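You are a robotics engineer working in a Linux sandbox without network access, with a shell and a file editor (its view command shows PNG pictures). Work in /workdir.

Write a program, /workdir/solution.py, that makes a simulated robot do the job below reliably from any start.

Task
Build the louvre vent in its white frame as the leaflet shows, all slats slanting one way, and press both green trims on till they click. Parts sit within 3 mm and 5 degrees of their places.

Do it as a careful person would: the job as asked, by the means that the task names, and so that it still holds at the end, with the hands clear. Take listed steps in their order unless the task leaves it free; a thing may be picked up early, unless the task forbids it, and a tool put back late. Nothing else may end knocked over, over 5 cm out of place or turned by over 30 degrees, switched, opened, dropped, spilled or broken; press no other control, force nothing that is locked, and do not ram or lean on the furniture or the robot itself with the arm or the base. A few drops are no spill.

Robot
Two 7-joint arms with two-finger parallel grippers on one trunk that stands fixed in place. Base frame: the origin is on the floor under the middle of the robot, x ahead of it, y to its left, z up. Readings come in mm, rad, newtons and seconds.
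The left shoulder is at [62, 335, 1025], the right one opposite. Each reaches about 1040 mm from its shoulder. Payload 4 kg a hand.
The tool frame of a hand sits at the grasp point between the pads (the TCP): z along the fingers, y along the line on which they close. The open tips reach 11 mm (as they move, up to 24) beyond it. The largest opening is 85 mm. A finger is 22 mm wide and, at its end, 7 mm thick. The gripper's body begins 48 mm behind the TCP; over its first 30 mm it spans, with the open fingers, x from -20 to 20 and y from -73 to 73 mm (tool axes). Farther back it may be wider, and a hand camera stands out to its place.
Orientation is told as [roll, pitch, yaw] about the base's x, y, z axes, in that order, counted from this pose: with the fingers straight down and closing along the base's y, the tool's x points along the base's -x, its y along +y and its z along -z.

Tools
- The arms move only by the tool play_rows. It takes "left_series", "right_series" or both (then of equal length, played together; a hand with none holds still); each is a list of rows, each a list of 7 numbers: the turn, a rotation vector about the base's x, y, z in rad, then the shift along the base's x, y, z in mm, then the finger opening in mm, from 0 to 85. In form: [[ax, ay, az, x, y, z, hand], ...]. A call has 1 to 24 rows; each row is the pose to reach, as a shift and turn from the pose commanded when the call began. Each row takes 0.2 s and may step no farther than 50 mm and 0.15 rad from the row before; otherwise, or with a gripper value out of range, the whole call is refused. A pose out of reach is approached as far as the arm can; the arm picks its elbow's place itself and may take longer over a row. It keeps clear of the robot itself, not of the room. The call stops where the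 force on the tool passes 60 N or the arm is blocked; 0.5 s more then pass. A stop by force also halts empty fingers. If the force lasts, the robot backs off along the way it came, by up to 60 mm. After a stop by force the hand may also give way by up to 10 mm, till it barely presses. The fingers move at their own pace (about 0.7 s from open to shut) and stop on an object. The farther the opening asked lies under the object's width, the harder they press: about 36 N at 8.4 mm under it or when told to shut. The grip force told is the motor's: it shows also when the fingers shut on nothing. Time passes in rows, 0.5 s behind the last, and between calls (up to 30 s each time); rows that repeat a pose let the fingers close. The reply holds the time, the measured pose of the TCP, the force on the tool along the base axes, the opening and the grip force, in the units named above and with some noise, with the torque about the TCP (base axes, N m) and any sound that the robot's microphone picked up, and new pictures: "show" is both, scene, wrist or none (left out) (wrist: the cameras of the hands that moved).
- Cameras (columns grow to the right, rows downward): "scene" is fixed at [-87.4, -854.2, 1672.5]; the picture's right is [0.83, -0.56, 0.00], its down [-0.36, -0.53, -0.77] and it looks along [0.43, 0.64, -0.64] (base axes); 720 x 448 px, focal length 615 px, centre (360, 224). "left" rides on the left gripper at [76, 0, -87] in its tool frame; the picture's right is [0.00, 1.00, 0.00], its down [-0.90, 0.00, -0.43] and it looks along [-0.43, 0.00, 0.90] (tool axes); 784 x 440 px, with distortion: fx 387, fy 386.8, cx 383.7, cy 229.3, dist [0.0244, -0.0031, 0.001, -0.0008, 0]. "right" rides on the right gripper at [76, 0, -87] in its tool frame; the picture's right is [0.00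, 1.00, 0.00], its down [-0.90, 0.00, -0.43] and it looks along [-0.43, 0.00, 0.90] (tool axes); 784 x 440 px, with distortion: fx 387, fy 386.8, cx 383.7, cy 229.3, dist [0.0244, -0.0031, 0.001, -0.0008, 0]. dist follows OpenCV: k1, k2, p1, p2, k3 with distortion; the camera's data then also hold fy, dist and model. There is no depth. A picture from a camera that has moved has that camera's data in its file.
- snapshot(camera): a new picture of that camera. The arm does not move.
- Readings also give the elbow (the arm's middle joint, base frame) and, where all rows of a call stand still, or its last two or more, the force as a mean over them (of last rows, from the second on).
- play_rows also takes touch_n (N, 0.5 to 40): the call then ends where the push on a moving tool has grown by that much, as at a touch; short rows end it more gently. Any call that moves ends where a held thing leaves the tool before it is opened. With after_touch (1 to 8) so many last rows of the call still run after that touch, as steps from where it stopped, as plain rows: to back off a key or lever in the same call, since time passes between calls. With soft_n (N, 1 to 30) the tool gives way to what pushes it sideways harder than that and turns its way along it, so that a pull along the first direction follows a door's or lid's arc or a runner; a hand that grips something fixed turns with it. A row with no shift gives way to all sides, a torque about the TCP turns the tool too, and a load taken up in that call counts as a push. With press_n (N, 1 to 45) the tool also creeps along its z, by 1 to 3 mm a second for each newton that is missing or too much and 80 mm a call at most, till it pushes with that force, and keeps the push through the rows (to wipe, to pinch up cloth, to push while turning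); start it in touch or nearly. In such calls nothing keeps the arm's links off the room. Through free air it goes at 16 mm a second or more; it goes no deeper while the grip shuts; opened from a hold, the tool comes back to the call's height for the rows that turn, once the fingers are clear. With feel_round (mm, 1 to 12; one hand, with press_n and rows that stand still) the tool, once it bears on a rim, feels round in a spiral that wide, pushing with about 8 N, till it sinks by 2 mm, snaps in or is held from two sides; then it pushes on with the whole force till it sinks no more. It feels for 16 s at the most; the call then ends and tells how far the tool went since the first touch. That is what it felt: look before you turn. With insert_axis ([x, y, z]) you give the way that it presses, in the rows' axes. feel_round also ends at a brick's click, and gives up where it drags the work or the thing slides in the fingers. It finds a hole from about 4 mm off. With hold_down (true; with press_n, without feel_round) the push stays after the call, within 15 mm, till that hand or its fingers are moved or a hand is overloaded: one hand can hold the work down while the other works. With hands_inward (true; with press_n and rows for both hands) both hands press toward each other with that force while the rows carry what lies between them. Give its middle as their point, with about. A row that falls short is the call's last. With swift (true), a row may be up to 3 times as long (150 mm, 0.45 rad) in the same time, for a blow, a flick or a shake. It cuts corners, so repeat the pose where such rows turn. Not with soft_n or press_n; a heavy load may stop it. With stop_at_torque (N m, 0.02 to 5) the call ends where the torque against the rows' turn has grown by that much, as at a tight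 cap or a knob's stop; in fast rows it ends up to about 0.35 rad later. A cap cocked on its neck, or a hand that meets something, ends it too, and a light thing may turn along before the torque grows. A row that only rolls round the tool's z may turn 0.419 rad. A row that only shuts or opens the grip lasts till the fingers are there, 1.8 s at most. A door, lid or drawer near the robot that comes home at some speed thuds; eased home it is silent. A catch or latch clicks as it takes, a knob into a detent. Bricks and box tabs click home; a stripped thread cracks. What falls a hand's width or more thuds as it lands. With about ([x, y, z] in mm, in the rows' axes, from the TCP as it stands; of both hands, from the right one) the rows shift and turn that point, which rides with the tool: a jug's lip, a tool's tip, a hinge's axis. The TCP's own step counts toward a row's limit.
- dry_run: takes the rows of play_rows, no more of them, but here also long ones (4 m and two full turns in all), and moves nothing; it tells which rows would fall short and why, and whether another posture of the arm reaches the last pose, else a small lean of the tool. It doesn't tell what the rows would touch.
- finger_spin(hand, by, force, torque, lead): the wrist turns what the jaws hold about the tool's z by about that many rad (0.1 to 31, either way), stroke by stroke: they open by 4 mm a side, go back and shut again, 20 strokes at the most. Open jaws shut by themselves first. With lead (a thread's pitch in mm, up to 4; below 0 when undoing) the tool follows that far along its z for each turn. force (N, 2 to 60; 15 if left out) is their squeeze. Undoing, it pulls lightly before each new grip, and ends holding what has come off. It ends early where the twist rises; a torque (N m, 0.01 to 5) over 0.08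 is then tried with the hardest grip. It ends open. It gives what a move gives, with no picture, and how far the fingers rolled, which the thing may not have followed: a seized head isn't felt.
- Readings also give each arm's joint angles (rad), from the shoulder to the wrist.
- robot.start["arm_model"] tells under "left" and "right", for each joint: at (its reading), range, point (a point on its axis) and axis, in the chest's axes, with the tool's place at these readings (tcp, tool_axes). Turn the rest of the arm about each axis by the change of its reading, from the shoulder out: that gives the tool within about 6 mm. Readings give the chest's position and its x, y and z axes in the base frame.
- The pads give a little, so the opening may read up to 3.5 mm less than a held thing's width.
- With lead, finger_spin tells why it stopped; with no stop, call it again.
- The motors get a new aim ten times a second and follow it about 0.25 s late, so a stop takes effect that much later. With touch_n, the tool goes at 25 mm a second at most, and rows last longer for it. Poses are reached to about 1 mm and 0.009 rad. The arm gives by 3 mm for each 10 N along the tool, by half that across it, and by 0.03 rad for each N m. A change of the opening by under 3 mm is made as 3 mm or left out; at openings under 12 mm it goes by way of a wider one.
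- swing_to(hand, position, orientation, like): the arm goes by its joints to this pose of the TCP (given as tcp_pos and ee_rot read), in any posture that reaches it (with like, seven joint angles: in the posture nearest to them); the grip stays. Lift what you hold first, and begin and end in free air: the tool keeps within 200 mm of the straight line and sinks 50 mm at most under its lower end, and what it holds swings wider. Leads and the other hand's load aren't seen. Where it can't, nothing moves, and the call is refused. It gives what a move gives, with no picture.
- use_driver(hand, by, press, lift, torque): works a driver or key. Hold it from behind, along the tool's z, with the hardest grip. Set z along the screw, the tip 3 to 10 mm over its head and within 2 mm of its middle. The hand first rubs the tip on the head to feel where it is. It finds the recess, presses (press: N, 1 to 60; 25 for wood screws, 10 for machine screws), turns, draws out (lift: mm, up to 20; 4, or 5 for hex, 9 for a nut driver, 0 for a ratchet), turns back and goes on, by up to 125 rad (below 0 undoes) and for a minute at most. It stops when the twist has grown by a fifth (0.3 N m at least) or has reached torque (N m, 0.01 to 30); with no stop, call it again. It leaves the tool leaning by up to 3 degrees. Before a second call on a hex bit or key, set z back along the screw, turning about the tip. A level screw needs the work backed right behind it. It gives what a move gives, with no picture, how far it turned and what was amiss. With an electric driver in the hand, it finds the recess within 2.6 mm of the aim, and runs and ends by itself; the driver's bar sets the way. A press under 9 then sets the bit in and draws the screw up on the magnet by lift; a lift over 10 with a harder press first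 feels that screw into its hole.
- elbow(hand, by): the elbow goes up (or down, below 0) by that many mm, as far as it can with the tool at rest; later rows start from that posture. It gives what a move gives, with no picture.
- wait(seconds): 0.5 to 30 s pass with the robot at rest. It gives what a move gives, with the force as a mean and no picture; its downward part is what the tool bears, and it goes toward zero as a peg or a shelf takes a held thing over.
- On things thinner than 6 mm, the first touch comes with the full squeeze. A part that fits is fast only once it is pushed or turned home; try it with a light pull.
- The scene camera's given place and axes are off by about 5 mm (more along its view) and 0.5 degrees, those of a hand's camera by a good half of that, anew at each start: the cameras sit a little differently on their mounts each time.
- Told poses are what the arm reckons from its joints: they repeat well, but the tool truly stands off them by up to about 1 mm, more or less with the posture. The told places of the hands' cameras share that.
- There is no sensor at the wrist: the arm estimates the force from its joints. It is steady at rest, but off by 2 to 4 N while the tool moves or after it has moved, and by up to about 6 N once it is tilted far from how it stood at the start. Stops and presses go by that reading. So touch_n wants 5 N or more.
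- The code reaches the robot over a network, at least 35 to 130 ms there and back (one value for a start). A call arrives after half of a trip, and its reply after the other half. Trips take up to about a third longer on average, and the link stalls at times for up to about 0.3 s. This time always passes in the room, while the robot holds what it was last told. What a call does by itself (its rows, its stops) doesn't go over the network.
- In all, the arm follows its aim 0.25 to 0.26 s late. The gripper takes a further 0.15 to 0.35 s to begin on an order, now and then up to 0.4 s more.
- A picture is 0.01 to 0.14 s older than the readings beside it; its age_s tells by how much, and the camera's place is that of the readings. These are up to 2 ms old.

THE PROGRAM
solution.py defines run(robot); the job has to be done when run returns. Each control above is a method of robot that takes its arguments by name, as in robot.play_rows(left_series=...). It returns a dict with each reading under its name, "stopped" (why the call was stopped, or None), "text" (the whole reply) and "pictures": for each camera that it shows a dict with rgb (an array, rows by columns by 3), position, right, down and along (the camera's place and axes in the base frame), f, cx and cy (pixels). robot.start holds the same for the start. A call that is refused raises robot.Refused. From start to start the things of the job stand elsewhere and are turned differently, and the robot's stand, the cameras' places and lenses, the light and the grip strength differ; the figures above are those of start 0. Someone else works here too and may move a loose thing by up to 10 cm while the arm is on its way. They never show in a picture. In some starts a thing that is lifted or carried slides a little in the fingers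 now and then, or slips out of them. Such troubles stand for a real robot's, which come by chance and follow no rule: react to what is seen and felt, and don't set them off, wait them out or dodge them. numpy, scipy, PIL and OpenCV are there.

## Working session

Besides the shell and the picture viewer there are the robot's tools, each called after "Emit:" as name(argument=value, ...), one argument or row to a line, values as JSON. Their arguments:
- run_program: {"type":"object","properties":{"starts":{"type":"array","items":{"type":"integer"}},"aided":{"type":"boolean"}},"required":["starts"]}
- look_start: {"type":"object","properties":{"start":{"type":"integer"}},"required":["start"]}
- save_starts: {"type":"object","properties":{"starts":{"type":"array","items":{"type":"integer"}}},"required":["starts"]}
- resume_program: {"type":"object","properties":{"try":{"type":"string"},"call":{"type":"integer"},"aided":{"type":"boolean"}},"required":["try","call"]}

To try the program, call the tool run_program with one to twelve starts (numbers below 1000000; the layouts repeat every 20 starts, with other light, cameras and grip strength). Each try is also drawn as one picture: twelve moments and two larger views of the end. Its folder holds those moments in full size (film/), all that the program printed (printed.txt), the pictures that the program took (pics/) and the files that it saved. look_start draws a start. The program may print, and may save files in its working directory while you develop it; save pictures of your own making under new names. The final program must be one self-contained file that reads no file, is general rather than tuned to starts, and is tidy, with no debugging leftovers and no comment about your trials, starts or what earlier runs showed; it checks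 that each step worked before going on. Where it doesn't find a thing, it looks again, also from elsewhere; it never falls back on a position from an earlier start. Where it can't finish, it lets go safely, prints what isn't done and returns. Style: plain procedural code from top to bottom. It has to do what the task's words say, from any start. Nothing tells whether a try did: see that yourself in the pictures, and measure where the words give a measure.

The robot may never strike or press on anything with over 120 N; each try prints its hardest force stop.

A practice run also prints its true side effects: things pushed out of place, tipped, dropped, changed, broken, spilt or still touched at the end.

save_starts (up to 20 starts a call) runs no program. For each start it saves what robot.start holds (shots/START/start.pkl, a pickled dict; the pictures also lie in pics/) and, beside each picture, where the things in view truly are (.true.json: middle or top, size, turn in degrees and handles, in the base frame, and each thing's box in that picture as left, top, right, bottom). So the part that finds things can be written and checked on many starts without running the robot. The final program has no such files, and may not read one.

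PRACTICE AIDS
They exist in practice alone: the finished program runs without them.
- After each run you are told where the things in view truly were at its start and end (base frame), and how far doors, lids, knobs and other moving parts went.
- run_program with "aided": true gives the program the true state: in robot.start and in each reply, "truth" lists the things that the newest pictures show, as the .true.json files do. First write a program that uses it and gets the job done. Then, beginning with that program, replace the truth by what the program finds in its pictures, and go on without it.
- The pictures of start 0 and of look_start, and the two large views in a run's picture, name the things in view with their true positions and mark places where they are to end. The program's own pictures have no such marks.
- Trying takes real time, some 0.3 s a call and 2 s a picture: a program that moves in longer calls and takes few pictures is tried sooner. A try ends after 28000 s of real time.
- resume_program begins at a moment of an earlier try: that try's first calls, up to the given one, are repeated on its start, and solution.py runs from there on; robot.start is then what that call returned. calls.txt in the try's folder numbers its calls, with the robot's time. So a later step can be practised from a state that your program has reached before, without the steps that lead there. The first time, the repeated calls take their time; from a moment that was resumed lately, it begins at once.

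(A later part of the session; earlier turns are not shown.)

```bash
cd /workdir; for d in runs/017*; do echo == $d; grep "STEP\|reply\|CLOSE\|SHORT\|FAILED\|ERR\|press" $d/log.txt | grep -v TOUCH | cut -c1-200 | tail -8; grep cpu $d/log.txt | tail -1; done
```

```text
== runs/017_start1
[170 320] STEP slat 5
[190 354] STEP slat 6
[211 388] STEP slat 7
[231 423] STEP slat 8
[251 459] STEP trim far
[278 505]   press 30 True [ 0.07  0.26 -0.15] [-1.6, -0.2, 3.1] snap
[279 506] STEP trim near
[305 547]   press 30 True [ 0.27 -0.07 -0.25] [-0.1, 0.3, 1.4] snap
[279 506] cpu 40.25 real 450.98
== runs/017_start2
[10 36] STEP screen
[32 84] STEP holder far
[56 126] STEP holder near
[80 166] STEP slat 1
[106 208] STEP slat 2
[126 241] STEP slat 3
[137 261]    reply play_rows ['stopped in row 19 (right hand): the held thing left the tool; the commanded pose is now the measured one']
[137 261] FAILED 0.00
[126 241] cpu 27.98 real 207.54
== runs/017_start3
[32 84] STEP holder far
[55 120] STEP holder near
[90 184] STEP slat 1
[110 216] STEP slat 2
[130 249] STEP slat 3
[150 282] STEP slat 4
[170 316] STEP slat 5
[190 349] STEP slat 6
[190 349] cpu 34.73 real 322.38
== runs/017_start4
[10 37] STEP screen
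[41 99] STEP holder far
[64 133] STEP holder near
[89 178] STEP slat 1
[89 178] cpu 22.83 real 150.32
```

```bash
cd /workdir && wc -l src/*.py dev/*.py && cat src/a_geo.py src/b_vis.py
```

```text
  173 src/a_geo.py
  206 src/b_vis.py
  124 src/c_mot.py
  149 src/d_find.py
  313 src/e_job.py
  104 dev/ba.py
   39 dev/base.py
   44 dev/debug.py
   15 dev/mont.py
   37 dev/off.py
    6 dev/res.py
   29 dev/tools.py
  110 dev/vis.py
    2 dev/x.py
    6 dev/x_survey.py
 1357 total
"""Builds the louvre vent: screen, two slat holders, eight slats, two trims.

Lengths are in mm and angles in degrees; a pose is a 4 x 4 matrix. In a part's own axes x runs
across it, y along it and z up from its underside. The frame's x points away from the robot.
"""
import itertools

import cv2
import numpy as np
from scipy.spatial.transform import Rotation

inv = np.linalg.inv
norm = np.linalg.norm


# ---------------------------------------------------------------- poses

def pose(p=(0, 0, 0), roll=0.0, pitch=0.0, yaw=0.0):
    T = np.eye(4)
    T[:3, :3] = Rotation.from_euler("xyz", [roll, pitch, yaw], degrees=True).as_matrix()
    T[:3, 3] = p
    return T


def nudge(d):
    """The pose for three shifts and a rotation vector."""
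    T = np.eye(4)
    T[:3, :3] = Rotation.from_rotvec(np.radians(d[3:])).as_matrix()
    T[:3, 3] = d[:3]
    return T


def offset(A, B):
    """The nudge that leads from A to B, in A's axes."""
    D = inv(A) @ B
    return np.r_[D[:3, 3], np.degrees(Rotation.from_matrix(D[:3, :3]).as_rotvec())]


def put(T, points):
    return np.asarray(points, float) @ T[:3, :3].T + T[:3, 3]


def shifted(T, by):
    return pose(by) @ T


def wrap(angle):
    return (angle + 180) % 360 - 180


def heading(v):
    return np.degrees(np.arctan2(v[1], v[0]))


# ---------------------------------------------------------------- shapes

def loop(corners):
    return list(zip(corners, corners[1:] + corners[:1]))


def mirrored(pairs, axes=(0, 1)):
    for axis in axes:
        flip = 1 - 2 * np.eye(3)[axis]
        pairs = pairs + [(flip * p, flip * q) for p, q in pairs]
    return pairs


def box_edges(lo, hi):
    corners = list(itertools.product(*zip(lo, hi)))
    return [(corners[i], corners[i | b]) for i in range(8) for b in (1, 2, 4) if not i & b]


def shape(edges, boxes, step=3.0, colour=None):
    """Points along a thing's edges, to match with pictures, and the boxes that it fills."""
    points, tangents = [], []
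    for p, q in np.array(edges, float):
        length = norm(q - p)
        n = max(1, int(length / (step if length > 30 else step / 2)))
        points += [p + (q - p) * (k + 0.5) / n for k in range(n)]
        tangents += [(q - p) / length] * n
    return {"points": np.array(points), "tangents": np.array(tangents), "colour": colour,
            "boxes": np.sort(np.array(boxes, float).reshape(-1, 2, 3), axis=1)}


def merged(things, at):
    """Several things, given as (shape, pose), as one shape in the axes of a pose."""
    parts = [(form, inv(at) @ T) for form, T in things]
    return {"points": np.concatenate([put(T, form["points"]) for form, T in parts]),
            "tangents": np.concatenate([form["tangents"] @ T[:3, :3].T for form, T in parts]), "parts": parts}


def frame_shape():
    edges = [((65, 0, 36), (65, 143, 36)), ((62, 0, 36), (62, 140, 36)),
             ((0, 143, 36), (44, 143, 36)), ((0, 140, 36), (44, 140, 36)),
             ((44.7, 139, 36), (44.7, 132, 36)), ((48, 139, 36), (48, 132, 36)),
             ((44.7, 132, 36), (48, 132, 36)), ((34, 0, 3), (34, 128, 3)), ((0, 128, 3), (34, 128, 3)),
             ((65, 157, 0), (65, 157, POST_TOP)), ((65, 143, 36), (65, 143, POST_TOP)),
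             ((44, 157, 12), (44, 157, POST_TOP)), ((44, 143, 36), (44, 143, POST_TOP))]
    edges += loop([(44, 143, POST_TOP), (65, 143, POST_TOP), (65, 157, POST_TOP), (44, 157, POST_TOP)])
    boxes = [((62, 0, 0), (65, 143, 36)), ((0, 140, 0), (65, 143, 36)), ((44, 143, 0), (65, 157, POST_TOP)),
             ((44.7, 132, 0), (48, 140, 36)), ((34, 0, 0), (65, 143, 3)), ((0, 128, 0), (65, 143, 3)),
             ((51.5, 147, 0), (57.5, 153, PIN_TOP)), ((65, 78, 0), (82, 122, 12)), ((0, 143, 0), (30, 160, 12))]
    return shape(mirrored(edges), mirrored(boxes))


def screen_shape():
    edges = [((43, 0, 3), (43, 138.5, 3)), ((0, 138.5, 3), (43, 138.5, 3)),
             ((6, 0, 18), (6, 130, 18)), ((0, 130, 18), (6, 130, 18))]
    return shape(mirrored(edges), [((-43, -138.5, 0), (43, 138.5, 3)), ((-6, -130, 0), (6, 130, 18))])


def holder_shape(telling=False):
    """The slots' mouths lean toward -y. With telling, only the edges that show which way round it is."""
    slope = np.tan(np.radians(SLANT))
    middles = FIRST_SLOT - SLOT_PITCH * np.arange(8)
    edges = [((x, y + side + 6 * slope, 38), (x, y + side + 18 * slope, 26))
             for y, x, side in itertools.product(middles, (-6, 6), (-2.35, 2.35))]
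    edges += [(p, q) for p, q in box_edges((-6, -139, 0), (6, 139, 44)) if p[1] == q[1]]
    if not telling:
        edges += mirrored([((6, -139, 0), (6, 139, 0))], (0,))
        for a, b in zip(np.r_[139, middles - 4.9], np.r_[middles + 2.35, -139]):
            edges += [(p, q) for p, q in loop([(-6, a, 44), (6, a, 44), (6, b, 44), (-6, b, 44)])
                      if abs(p[1] + q[1]) < 278]
    return shape(edges, [((-6, -139, 0), (6, 139, 44))], colour="dark")


def trim_shape():
    edges = box_edges((-10.5, -157, 0), (10.5, 157, 12))
    ring = [(3.6 * np.cos(a), 150 + 3.6 * np.sin(a), 12) for a in np.radians(np.arange(0, 360, 30))]
    return shape(edges + mirrored(loop(ring), (1,)), [((-10.5, -157, 0), (10.5, 157, 12))], colour="green")


def slat_shape():
    box = (-1.5, -60.5, 0), (1.5, 60.5, 42)
    return shape(box_edges(*box), [box], step=2.0)


def rack_shape():
    boxes = mirrored([((-139, 0, 0), (139, 45, 7.5)), ((-139, 34, 0), (139, 45, 22))], (1,))
    return shape([e for box in boxes for e in box_edges(*box)], boxes, step=6.0)


def pad_shape():
    """The edges of the wide open finger pads, in the tool's axes."""
    edges = [((11, 44.16, -26), (11, 44.16, 9)), ((11, 49.3, -26), (11, 49.3, 9)),
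             ((11, 44.7, -27), (11, 48.8, -27)), ((11, 44.2, 10.3), (11, 48.8, 10.3)),
             ((-11, 42.75, -15), (-11, 42.75, 7)), ((7, 42.5, 10.1), (-5, 42.5, 10.1))]
    return shape(mirrored(edges, (1,)), [], step=1.0)


def tip_reach(opening):
    """How far the fingertips reach beyond the TCP."""
    return np.sqrt(57.5 ** 2 - (opening / 2 - 5.7) ** 2) - 33.7


def hand_shape(opening):
    y, tip = opening / 2, tip_reach(opening)
    finger = [((-11, y, tip - 38), (11, y + 7, tip)), ((-8, y, tip - 20), (8, y + 12, tip - 6)),
              ((-13, y, tip - 40), (13, y + 18, tip - 20)), ((-14, y + 2, tip - 62), (14, y + 33, tip - 40)),
              ((-20, 0, -100), (20, 73, -48)), ((-45, 0, -330), (45, 45, -100)), ((45, 0, -170), (100, 30, -100))]
    edges = [e for box in mirrored(finger, (1,)) for e in box_edges(*box)]
    return shape(edges, mirrored(finger, (1,)), step=6.0)


SLANT = 32.5        # the slots' lean from upright
SLOT_PITCH = 32.0
FIRST_SLOT = 109.85  # the middle of the leftmost slot at the holder's top
SLOT_DEPTH = 25.5   # from there along the slot to a seated slat's lower edge
FLOOR, WALL_TOP, POST_TOP, PIN_TOP = 3.0, 36.0, 62.6, 70.0
SHAPES = {"frame": frame_shape(), "screen": screen_shape(), "holder": holder_shape(),
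          "holder marks": holder_shape(True), "trim": trim_shape(), "slat": slat_shape(), "rack": rack_shape(), "pads": pad_shape()}
MOUNT = pose((76, 0, -87), pitch=-25.5) @ pose(yaw=90)   # a hand's camera in its tool axes
FINGERS_DOWN = pose(pitch=180)


# ---------------------------------------------------------------- matching shapes with pictures

def view_of(picture):
    T = pose(picture["position"])
    axes = np.array([picture["right"], picture["down"], picture["along"]]).T
    T[:3, :3] = Rotation.from_matrix(axes).as_matrix()
    return {"pose": T, "image": cv2.GaussianBlur(picture["rgb"].astype(np.float32), (0, 0), 0.6),
            "focal": np.array([picture["f"], picture.get("fy", picture["f"])]),
            "centre": np.array([picture["cx"], picture["cy"]]),
            "dist": picture.get("dist", np.zeros(5)), "hands": []}


def pixels(view, T, points):
    """Where the points of a thing at T show in the picture, and which of them lie inside it."""
    C = put(inv(view["pose"]) @ T, points)
    depth = np.maximum(C[..., 2], 1.0)
    x, y = np.clip(C[..., 0] / depth, -2, 2), np.clip(C[..., 1] / depth, -2, 2)
    k1, k2, p1, p2, k3 = view["dist"]
    r2 = x * x + y * y
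    gain = 1 + r2 * (k1 + r2 * (k2 + r2 * k3))
    u = x * gain + 2 * p1 * x * y + p2 * (r2 + 2 * x * x)
    v = y * gain + p1 * (r2 + 2 * y * y) + 2 * p2 * x * y
    q = np.stack([u, v], -1) * view["focal"] + view["centre"]
    size = np.array(view["image"].shape[1::-1])
    return q, (C[..., 2] > 20) & (q > 3).all(-1) & (q < size - 4).all(-1)


def hidden(view, T, points, things, margin=0.0):
    """Which points of a thing at T lie behind the things, given as (shape, pose)."""
    behind = np.zeros(len(points), bool)
    for other, at in things:
        P = put(inv(at) @ T, points)
        ray = put(inv(at), view["pose"][:3, 3]) - P
        ray[np.abs(ray) < 1e-9] = 1e-9
        for lo, hi in other["boxes"]:
            a, b = (lo - margin - P) / ray, (hi + margin - P) / ray
            near, far = np.minimum(a, b).max(1), np.maximum(a, b).min(1)
            behind |= (near < far) & (far > 0) & (near < 1)
    return behind


def scan(view, form, T, reach, others):
    """The picture's contrast across each visible edge point, in half pixels out to reach."""
    q, ok = pixels(view, T, form["points"])
    P, D, q = form["points"][ok], form["tangents"][ok], q[ok]
    along = pixels(view, T, P + D)[0] - q
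    distance = norm(put(T, P) - view["pose"][:3, 3], axis=1)
    ok = norm(along, axis=1) > 0.25 * view["focal"][0] / distance
    itself = [(part, T @ at) for part, at in form.get("parts", [(form, np.eye(4))])]
    ok &= ~hidden(view, T, P, itself + list(others), -0.15) & ~hidden(view, T, P, view["hands"], 0.5)
    P, q, along = P[ok], q[ok], along[ok] / norm(along[ok], axis=1, keepdims=True)
    across = along[:, ::-1] * [1, -1]
    steps = np.arange(-reach - 0.5, reach + 0.75, 0.5)
    strip = np.zeros((len(P), len(steps), 3), np.float32)
    for side in range(-2, 3) if len(P) else ():
        grid = ((q + side * along)[:, None] + steps[:, None] * across[:, None]).astype(np.float32)
        strip += cv2.remap(view["image"], grid, None, cv2.INTER_CUBIC, borderMode=cv2.BORDER_REPLICATE) / 5
    contrast = norm(strip[:, 2:] - strip[:, :-2], axis=-1)
    if form.get("colour") and len(P):
        grid = (q[:, None] + steps[1:-1, None] * across[:, None]).astype(np.float32)
        mask = cv2.remap(colour_masks(view)[form["colour"]].astype(np.float32), grid, None, cv2.INTER_LINEAR)
        contrast *= 0.03 + 0.97 * cv2.dilate(mask, np.ones((1, 9), np.uint8))
    level = strip[:, 1:-1].mean(-1) + 40
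    moves = [((pixels(view, T @ nudge(0.1 * d), P)[0] - q) * across).sum(1) / 0.1 for d in np.eye(6)]
    return contrast, level, np.array(moves).T


def scan_all(views, form, T, reach, others):
    return [np.concatenate(part) for part in zip(*[scan(v, form, T, reach, others) for v in views])]


def nearest_edges(contrast, level, within):
    """For each edge point, the distance in pixels to the picture's edge, and how far to trust it."""
    steps = (np.arange(contrast.shape[1]) - contrast.shape[1] // 2) / 2
    merit = np.zeros(contrast.shape)
    mid = contrast[:, 1:-1]
    merit[:, 1:-1] = mid * (mid >= contrast[:, :-2]) * (mid > contrast[:, 2:])
    merit *= np.exp(-(steps / within) ** 2) * (np.abs(steps) <= within)
    i, k = np.arange(len(contrast)), np.clip(merit.argmax(1), 1, len(steps) - 2)
    a, b, c = contrast[i, k - 1], contrast[i, k], contrast[i, k + 1]
    miss = steps[k] + np.clip(0.25 * (a - c) / np.minimum(a - 2 * b + c, -1e-6), -0.5, 0.5)
    return miss, np.clip((b / level[i, k] - 0.02) / 0.04, 0, 1) * (merit[i, k] > 0)


def sweep(views, form, T, axes, span, others):
    """Tries a grid of nudges along some axes, ever finer, for the one that lays most edges on edges."""
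    for _ in range(4):
        moves = scan_all(views, form, T, 1, others)[2][:, axes]
        if len(moves) < 10:
            break
        swing = np.maximum(np.percentile(np.abs(moves), 98, axis=0) * span, 0.1)
        step = max(0.6, (np.prod(2 * swing) / 6000) ** (1 / len(axes)))
        reach = int(min(swing.sum(), 120)) + 3
        contrast, level, moves = scan_all(views, form, T, reach, others)
        response = contrast / (contrast + 0.08 * level)
        response = cv2.dilate(response, np.ones((1, 2 * int(step) + 1), np.uint8))
        response[:, [0, -1]] = response.mean()
        ticks = np.ceil(swing / step)
        grid = np.array(list(itertools.product(*[np.arange(-n, n + 1) / n for n in ticks])))
        index = np.rint(2 * (grid * span @ moves[:, axes].T + reach)).astype(int).clip(0, 4 * reach)
        score = response[np.arange(len(response)), index].mean(1) - 0.002 * (grid ** 2).sum(1)
        best = np.zeros(6)
        best[axes] = grid[score.argmax()] * span
        T = T @ nudge(best)
        if step <= 0.6:
            break
        span = np.minimum(span, 2 * span / ticks)
    return T


def doubt_of(*spreads):
    return np.diag(np.square(spreads, dtype=float))


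def locate(views, form, guess, doubt, others=(), stages=(), telling=(0, 1)):
    """Fits a shape's edges to pictures, from a guess whose doubt is a covariance in its own axes.

    Returns the pose, the doubt that is left, and between them the share of the visible edge points
    that match: of all, and of those that tell about each of the telling axes, whichever is least.
    """
    T = guess
    for axes in stages:
        T = sweep(views, form, T, axes, 2 * np.sqrt(np.diag(doubt))[axes], others)
    for within in (3.0, 2.0, 1.5, 1.5):
        contrast, level, moves = scan_all(views, form, T, 4, others)
        if len(moves) < 10:
            return guess, 0.0, doubt
        miss, trust = nearest_edges(contrast, level, within)
        d, pull = np.zeros(6), inv(doubt) @ offset(T, guess)
        for _ in range(5):
            weight = 0.3 * trust / (1 + (3 * (miss - moves @ d) / within) ** 2)
            stiffness = moves.T @ (moves * weight[:, None]) + inv(doubt)
            d = np.linalg.solve(stiffness, moves.T @ (weight * miss) + pull)
        T = T @ nudge(d)
    hits, say = trust * (np.abs(miss - moves @ d) < 0.8), moves[:, telling] ** 2 + 1e-3
    return T, min(hits.mean(), *(hits @ say / say.sum(0))), inv(stiffness)


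def camera_mount(views):
    """A hand camera's true place in the tool's axes, from pictures of the wide open fingers."""
    views = [dict(v, pose=MOUNT, hands=[]) for v in views]
    T, match, _ = locate(views, SHAPES["pads"], np.eye(4), doubt_of(4, 3, 5, 0.3, 0.3, 0.3), (), [[0, 1, 2]])
    return inv(T) @ MOUNT, match


# ---------------------------------------------------------------- finding things on the table

def colour_masks(view):
    """Masks from 0 to 1 of the parts' colours, taken relative to the blue table top."""
    if "masks" not in view:
        r, g, b = np.log(cv2.GaussianBlur(view["image"], (0, 0), 0.7).clip(0, 255) + 6).transpose(2, 0, 1)
        blue, green = b - r, g - (r + b) / 2
        table = blue > np.percentile(blue, 95) - 0.12
        light, blue, green = [c - np.median(c[table]) for c in (g, blue, green)]
        leafy = np.clip((green - 0.08) / 0.12, 0, 1)
        brown = np.clip((-0.5 - blue) / 0.15, 0, 1)
        grey = np.clip((-0.12 - blue) / 0.12, 0, 1) * (1 - leafy) * (1 - brown)
        view["masks"] = {"green": leafy, "brown": brown, "grey": grey,
                         "white": grey * np.clip((light + 0.05) / 0.25, 0, 1),
                         "dark": np.maximum(grey, np.clip((-0.55 - light) / 0.2, 0, 1) * (1 - leafy) * (1 - brown))
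                         * np.clip((0.15 - light) / 0.25, 0, 1)}
    return view["masks"]


def plan_map(views, colour, heights, area, cell, others=()):
    """A map of the table (rows: x, columns: y): 1 where the colour shows at all heights, -1 where
    it doesn't, 0 where no picture tells."""
    xs, ys = np.arange(*area[0], cell), np.arange(*area[1], cell)
    low = np.full(len(xs) * len(ys), np.inf, np.float32)
    for view, z in itertools.product(views, heights):
        P = np.stack(np.broadcast_arrays(xs[:, None], ys, z), -1).reshape(-1, 3)
        q, ok = pixels(view, np.eye(4), P)
        ok[ok] = ~hidden(view, np.eye(4), P[ok], view["hands"] + list(others), 1.0)
        q = np.rint(q[ok]).astype(int)
        low[ok] = np.minimum(low[ok], colour_masks(view)[colour][q[:, 1], q[:, 0]])
    return np.where(np.isinf(low), 0, 2 * low - 1).reshape(len(xs), len(ys)).astype(np.float32)


def rectangles(chart, area, cell, size, hole=(0, 0), rim=7.0, count=3):
    """The best places (score up to 1, x, y, yaw) of a rectangle with a free rim on a map."""
    n = int((np.hypot(*size) / 2 + rim) / cell) + 2
    gx, gy = np.mgrid[-n:n + 1, -n:n + 1] * cell
    best, turn = np.full(chart.shape, -1.0), np.zeros(chart.shape)
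    for yaw in np.arange(-90, 90, 2.0):
        c, s = np.cos(np.radians(yaw)), np.sin(np.radians(yaw))
        u, v = np.abs(c * gx + s * gy), np.abs(c * gy - s * gx)
        out = np.maximum(u - size[0] / 2, v - size[1] / 2)
        within = np.maximum(u - hole[0] / 2, v - hole[1] / 2) < 0
        body = (out <= 0) & ~within
        free = ((out > 2) & (out <= rim + 2)) | within
        ends = (u <= size[0] / 2) & (np.abs(out) < 12) & (v > size[1] / 2 - 12)
        kernel = 0.55 * body / body.sum() - 0.3 * free / free.sum() - 0.15 * ends * np.sign(v - size[1] / 2) / ends.sum()
        score = cv2.filter2D(chart, -1, kernel.astype(np.float32), borderType=cv2.BORDER_CONSTANT)
        turn[score > best] = yaw
        best = np.maximum(best, score)
    found = []
    X, Y = np.mgrid[:chart.shape[0], :chart.shape[1]] * cell
    for _ in range(count):
        i = np.unravel_index(best.argmax(), best.shape)
        found.append((best[i], area[0][0] + X[i], area[1][0] + Y[i], turn[i]))
        c, s = np.cos(np.radians(turn[i])), np.sin(np.radians(turn[i]))
        dx, dy = X - X[i], Y - Y[i]
        best[(np.abs(c * dx + s * dy) < size[0] * 0.9) & (np.abs(c * dy - s * dx) < size[1] * 0.7)] = -1
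    return found
```

```bash
cd /workdir && cat src/c_mot.py src/d_find.py
```

```text
# ---------------------------------------------------------------- the arms

OTHER = {"left": "right", "right": "left"}
SIDE = {"left": 1, "right": -1}
bot = {}      # the robot, its newest readings, the poses and openings asked, the cameras' mounts
placed = {}   # name: (shape, pose) of each thing whose place is known


def order(control, **arguments):
    reply = getattr(bot["robot"], control)(**arguments)
    bot["read"].update(reply)
    trace(control, arguments, reply)  #D
    return reply


def tool(hand):
    read = bot["read"]
    return pose(read[hand + "_tcp_pos"], *np.degrees(read[hand + "_ee_rot"])) @ FINGERS_DOWN


def opening(hand):
    return bot["read"][hand + "_finger_gap"]


def from_shoulder(hand, T):
    """From a hand's shoulder to its wrist, with the tool at T."""
    return put(T, (0, 0, -310)) - np.add(bot["read"]["chest position"], (62, 335 * SIDE[hand], 0))


def hand_yaw(T):
    _, _, z, w = Rotation.from_matrix((T @ FINGERS_DOWN)[:3, :3]).as_quat()
    return 2 * np.degrees(np.arctan2(z, w))


def strain(hand, T):
    """0 for a pose that the arm reaches with ease, over 1 for one that it may not reach."""
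    arm = from_shoulder(hand, T)
    twist = abs(wrap(hand_yaw(T) - heading(arm) - 180))
    return max(0.0, (norm(arm) - 680) / 40, (twist - 125) / 25, (300 - norm(arm)) / 50)


def play(hand, poses, grip=None, **options):
    """Plays tool poses as rows, and keeps track of the commanded pose that rows count from."""
    if grip is not None:
        bot["grip"][hand] = grip
    start, aim = bot["aim"][hand], poses[-1]
    rows = [[*Rotation.from_matrix(T[:3, :3] @ start[:3, :3].T).as_rotvec(), *(T - start)[:3, 3], bot["grip"][hand]]
            for T in poses]
    reply = order("play_rows", **{hand + "_series": np.array(rows).tolist()}, **options)
    if reply["stopped"]:
        way = offset(start, aim)
        aim = start @ nudge(way * (offset(start, tool(hand)) @ way) / (way @ way + 1e-9))
    miss = offset(aim, tool(hand))
    if norm(miss[:3]) > 5 or norm(miss[3:]) > 2:
        aim = tool(hand)
    elif norm(offset(start, aim)) > 1 and not options:
        aim = aim @ nudge(0.25 * miss)
    bot["aim"][hand] = aim
    return reply


def go(hand, goal, grip=None, step=35.0, **options):
    """Moves the tool straight to the goal, turning the way round that the wrist allows.

    Returns whether it got there without a stop.
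    """
    for _ in range(4):
        start = bot["aim"][hand]
        yaws = hand_yaw(start), hand_yaw(goal)
        swing = wrap(heading(from_shoulder(hand, goal)) - heading(from_shoulder(hand, start)))
        wrist = np.degrees(bot["read"][hand + "_joint angles"][6])
        turn = min(wrap(yaws[1] - yaws[0]) + np.array([0, -360, 360]),
                   key=lambda a: max(abs(wrist - SIDE[hand] * (a - swing)), 165))
        leans = [pose(yaw=-yaw) @ T for yaw, T in zip(yaws, (start, goal))]
        lean = offset(*leans) * [0, 0, 0, 1, 1, 1]
        shift = (goal - start)[:3, 3]
        n = int(max(norm(shift) / step, (abs(turn) + norm(lean)) / 6.5)) + 1
        shares = np.arange(1, n + 1) / n if n < 3 else np.r_[0.4, np.arange(1, n), n - 0.4, n] / n
        poses = [pose(yaw=yaws[0] + turn * s) @ leans[0] @ nudge(lean * s) for s in shares[:24]]
        for T, s in zip(poses, shares):
            T[:3, 3] = start[:3, 3] + shift * s
        if play(hand, poses, grip, **options)["stopped"]:
            return False
        left = offset(tool(hand), goal)
        if norm(left[:3]) < 4 and norm(left[3:]) < 2:
            return True
        log("  SHORT", hand, left) if len(shares) <= 24 else 0  #D
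        if len(shares) <= 24:
            bot["aim"][hand] = tool(hand)
        if norm(offset(start, tool(hand))) < 1:
            break
    return False


def set_fingers(hand, width):
    play(hand, [bot["aim"][hand]] * 2, width)


def look(hand):
    """A picture from a hand's camera, with the camera's true place and what both hands hide."""
    view = view_of(play(hand, [bot["aim"][hand]], show="wrist")["pictures"][hand])
    view["tool"] = view["pose"] @ inv(MOUNT)
    view["tool"][:3, 3] = tool(hand)[:3, 3]
    view["pose"] = view["tool"] @ bot["mount"][hand]
    view["hands"] = [(hand_shape(opening(hand)), view["tool"]),
                     (hand_shape(opening(OTHER[hand])), tool(OTHER[hand]))]
    view["hands"][0][0]["boxes"] = view["hands"][0][0]["boxes"][[0, 1, 2, 3, 4, 7, 8, 9, 10, 11]]
    keep(view, hand)  #D
    return view


def rest_pose(hand):
    """Out of the other hand's way, with its side of the table in view."""
    return pose((520, 25 + 365 * SIDE[hand], 1040), yaw=-90 * SIDE[hand]) @ FINGERS_DOWN


def swing_to_rest(hand):
    """Also brings the arm into its plain posture, elbow up."""
    T = rest_pose(hand)
    like = [0.0, 0.5, 0.0, 1.3, 0.0, 1.3, -1.5 * SIDE[hand]]
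    order("swing_to", hand=hand, position=T[:3, 3].tolist(), orientation=[0, 0, np.radians(hand_yaw(T))], like=like)
    bot["aim"][hand] = tool(hand)


# ---------------------------------------------------------------- finding the parts

TABLE = 740.0
OUTLINES = {   # colour, heights at which it shows, outline, hole in it
    "frame": ("grey", (3,), (130, 290), (68, 256)),
    "screen": ("grey", (3,), (86, 277), (0, 0)),
    "holder": ("dark", (3, 40), (12, 278), (0, 0)),
    "trim": ("green", (1, 11), (21, 314), (0, 0)),
    "rack": ("brown", (8,), (92, 272), (0, 0))}
CORES = {"frame": ("white", 55, 2), "screen": ("white", 0, 9), "holder": ("dark", 0, 12),
         "trim": ("green", 0, 6), "slat": ("grey", 0, 32)}   # colour, x and z of a line inside it


def kind_of(name):
    return name.split()[0]


def known(*but):
    return [(SHAPES[kind_of(name)], T) for name, T in placed.items() if name not in but]


def table_height():
    return placed["frame"][2, 3] if "frame" in placed else TABLE


def work_area():
    if "frame" not in placed:
        return (300, 820), (-350, 400)
    x, y, _ = placed["frame"][:3, 3]
    return (x - 360, x + 230), (y - 520, y + 520)


def outlines(kind, views, others, count):
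    """Rough poses of the things of one kind on the table."""
    colour, heights, size, hole = OUTLINES[kind]
    chart = plan_map(views, colour, table_height() + np.array(heights), work_area(), 3.0, others)
    return [pose((x, y, table_height()), yaw=yaw)
            for score, x, y, yaw in rectangles(chart, work_area(), 3.0, size, hole, count=count) if score > 0.25]


def colour_share(kind, views, T, others):
    """How much of a thing at T shows its proper colour."""
    colour, x, z = CORES[kind]
    core = np.array([(x, y, z) for y in np.linspace(-0.9, 0.9, 40) * SHAPES[kind]["boxes"][0, 1, 1]])
    seen = [0.0]
    for view in views:
        q, ok = pixels(view, T, core)
        q = np.rint(q[ok & ~hidden(view, T, core, others + view["hands"], 1.0)]).astype(int)
        seen += list(colour_masks(view)[colour][q[:, 1], q[:, 0]])
    return np.mean(seen)


def refine(kind, views, guess, others, slack=4.0):
    """How well a thing that lies near the guess matches the pictures, and its exact pose."""
    fits = []
    for turn in (0, 180) if kind == "holder" else (0,):
        doubt = doubt_of(slack, 1.5 * slack, 1.2 if "frame" in placed else 4, 0.3, 0.3, 2)
        T, match, doubt = locate(views, SHAPES[kind], guess @ pose(yaw=turn), doubt, others,
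                                 ([0, 5], [1, 2], [0, 2, 5]))
        colour = colour_share(kind, views, T, others)
        marks = locate(views, SHAPES["holder marks"], T, doubt / 100, others)[1] if kind == "holder" else 0
        log("    refine", kind, match, colour, marks, offset(placed.get("frame", np.eye(4)), T), np.sqrt(np.diag(doubt))[:3])  #D
        if np.diag(doubt)[:2].max() > 5 or colour < 0.5:
            match = 0.0
        fits.append((match + marks, match, T))
    return max(fits, key=lambda fit: fit[0])[1:]


def search(kind, views, others, count=1):
    """The poses of up to count things of one kind that the pictures show on the table."""
    found = []
    for guess in outlines(kind, views, others, count + 3):
        match, T = refine(kind, views, guess, others + [(SHAPES[kind], U) for U in found])
        if match > 0.5 and all(norm((T - U)[:3, 3]) > 10 for U in found):
            found.append(T)
        if len(found) == count:
            break
    return found


def anchored(view, at, others=(), fixed=("frame",)):
    """Corrects a camera's place so that the fixed things show where they are known to be.

    Returns the view and the doubt that is left, in the axes of a pose nearby.
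    """
    form = merged([(SHAPES[kind_of(name)], placed[name]) for name in fixed], at)
    prior = doubt_of(0.8, 0.8, 0.8, 0.2, 0.2, 0.2)
    T, match, doubt = locate([view], form, at, prior, known(*fixed) + list(others), ([0, 1], [0, 2], [1, 2]))
    log("    anchor", view.get("id"), match, offset(at, T), np.sqrt(np.diag(doubt)))  #D
    return (dict(view, pose=at @ inv(T) @ view["pose"]), doubt) if match > 0.6 else (view, prior)


def look_from(hand, x, y, height):
    """A picture of the table from above a spot given relative to the frame."""
    travel(hand, pose(placed["frame"][:3, 3] + (x, y, height), yaw=-90 * SIDE[hand]) @ FINGERS_DOWN, 85)
    return look(hand)


def find_frame():
    """Calibrates the hands' cameras and finds the frame. Returns the pictures taken."""
    views = []
    for hand in OTHER:
        swing_to_rest(hand)
    for hand in OTHER:
        view = look(hand)
        mount, match = camera_mount([view, view_of(bot["robot"].start["pictures"][hand])])
        log("mount", hand, offset(MOUNT, mount), match)  #D
        if match > 0.6:
            bot["mount"][hand] = mount
        views.append(dict(view, pose=view["tool"] @ bot["mount"][hand]))
    for x, y in ((480, 150), (620, 100), (480, 0), (620, 250), (None, None)):
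        found = search("frame", views[-2:], [])
        if found or x is None:
            break
        go("left", pose((x, y, 1040), yaw=-90) @ FINGERS_DOWN)
        views.append(look("left"))
    if found:
        placed["frame"] = found[0]
    return views


def survey(views):
    """Notes the places of the frame, the rack and the loose parts."""
    near = []
    for hand in OTHER:
        near.append(look_from(hand, -70, 130 * SIDE[hand], 230))
        go(hand, rest_pose(hand))
    fits = [refine("frame", [view], placed["frame"], []) for view in near]
    seen = [offset(placed["frame"], T) for match, T in fits if match > 0.5]
    if seen:
        F = placed["frame"] @ nudge(np.mean(seen, axis=0))
        placed["frame"] = pose(F[:3, 3], yaw=heading(F[:, 0]))
    views = [anchored(view, placed["frame"])[0] for view in views[:2] + near]
    for kind, count in (("screen", 1), ("trim", 2), ("holder", 2)):
        for k, T in enumerate(search(kind, views, known(), count)):
            placed[f"{kind} loose {k}"] = T
    row = [(SHAPES["slat"], pose((34 * (k - 3.5), 0, 8))) for k in range(8)]
    for guess in outlines("rack", views, known(), 1):
        guess = guess @ pose(yaw=90 if guess[1, 0] < 0 else -90)
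        T, match, _ = locate(views, merged(row, np.eye(4)), guess, doubt_of(22, 6, 1, 0.3, 0.3, 2),
                             known() + [(SHAPES["rack"], guess)], ([0, 5], [1], [0, 5]))
        log("rack", match, offset(guess, T))  #D
        if match > 0.4:
            placed["rack"] = T
            placed.update({f"slat loose {k}": T @ at for k, (_, at) in enumerate(row)})
    for name, T in placed.items():  #D
        log(name, T[:3, 3], heading(T[:, 0]))  #D
```

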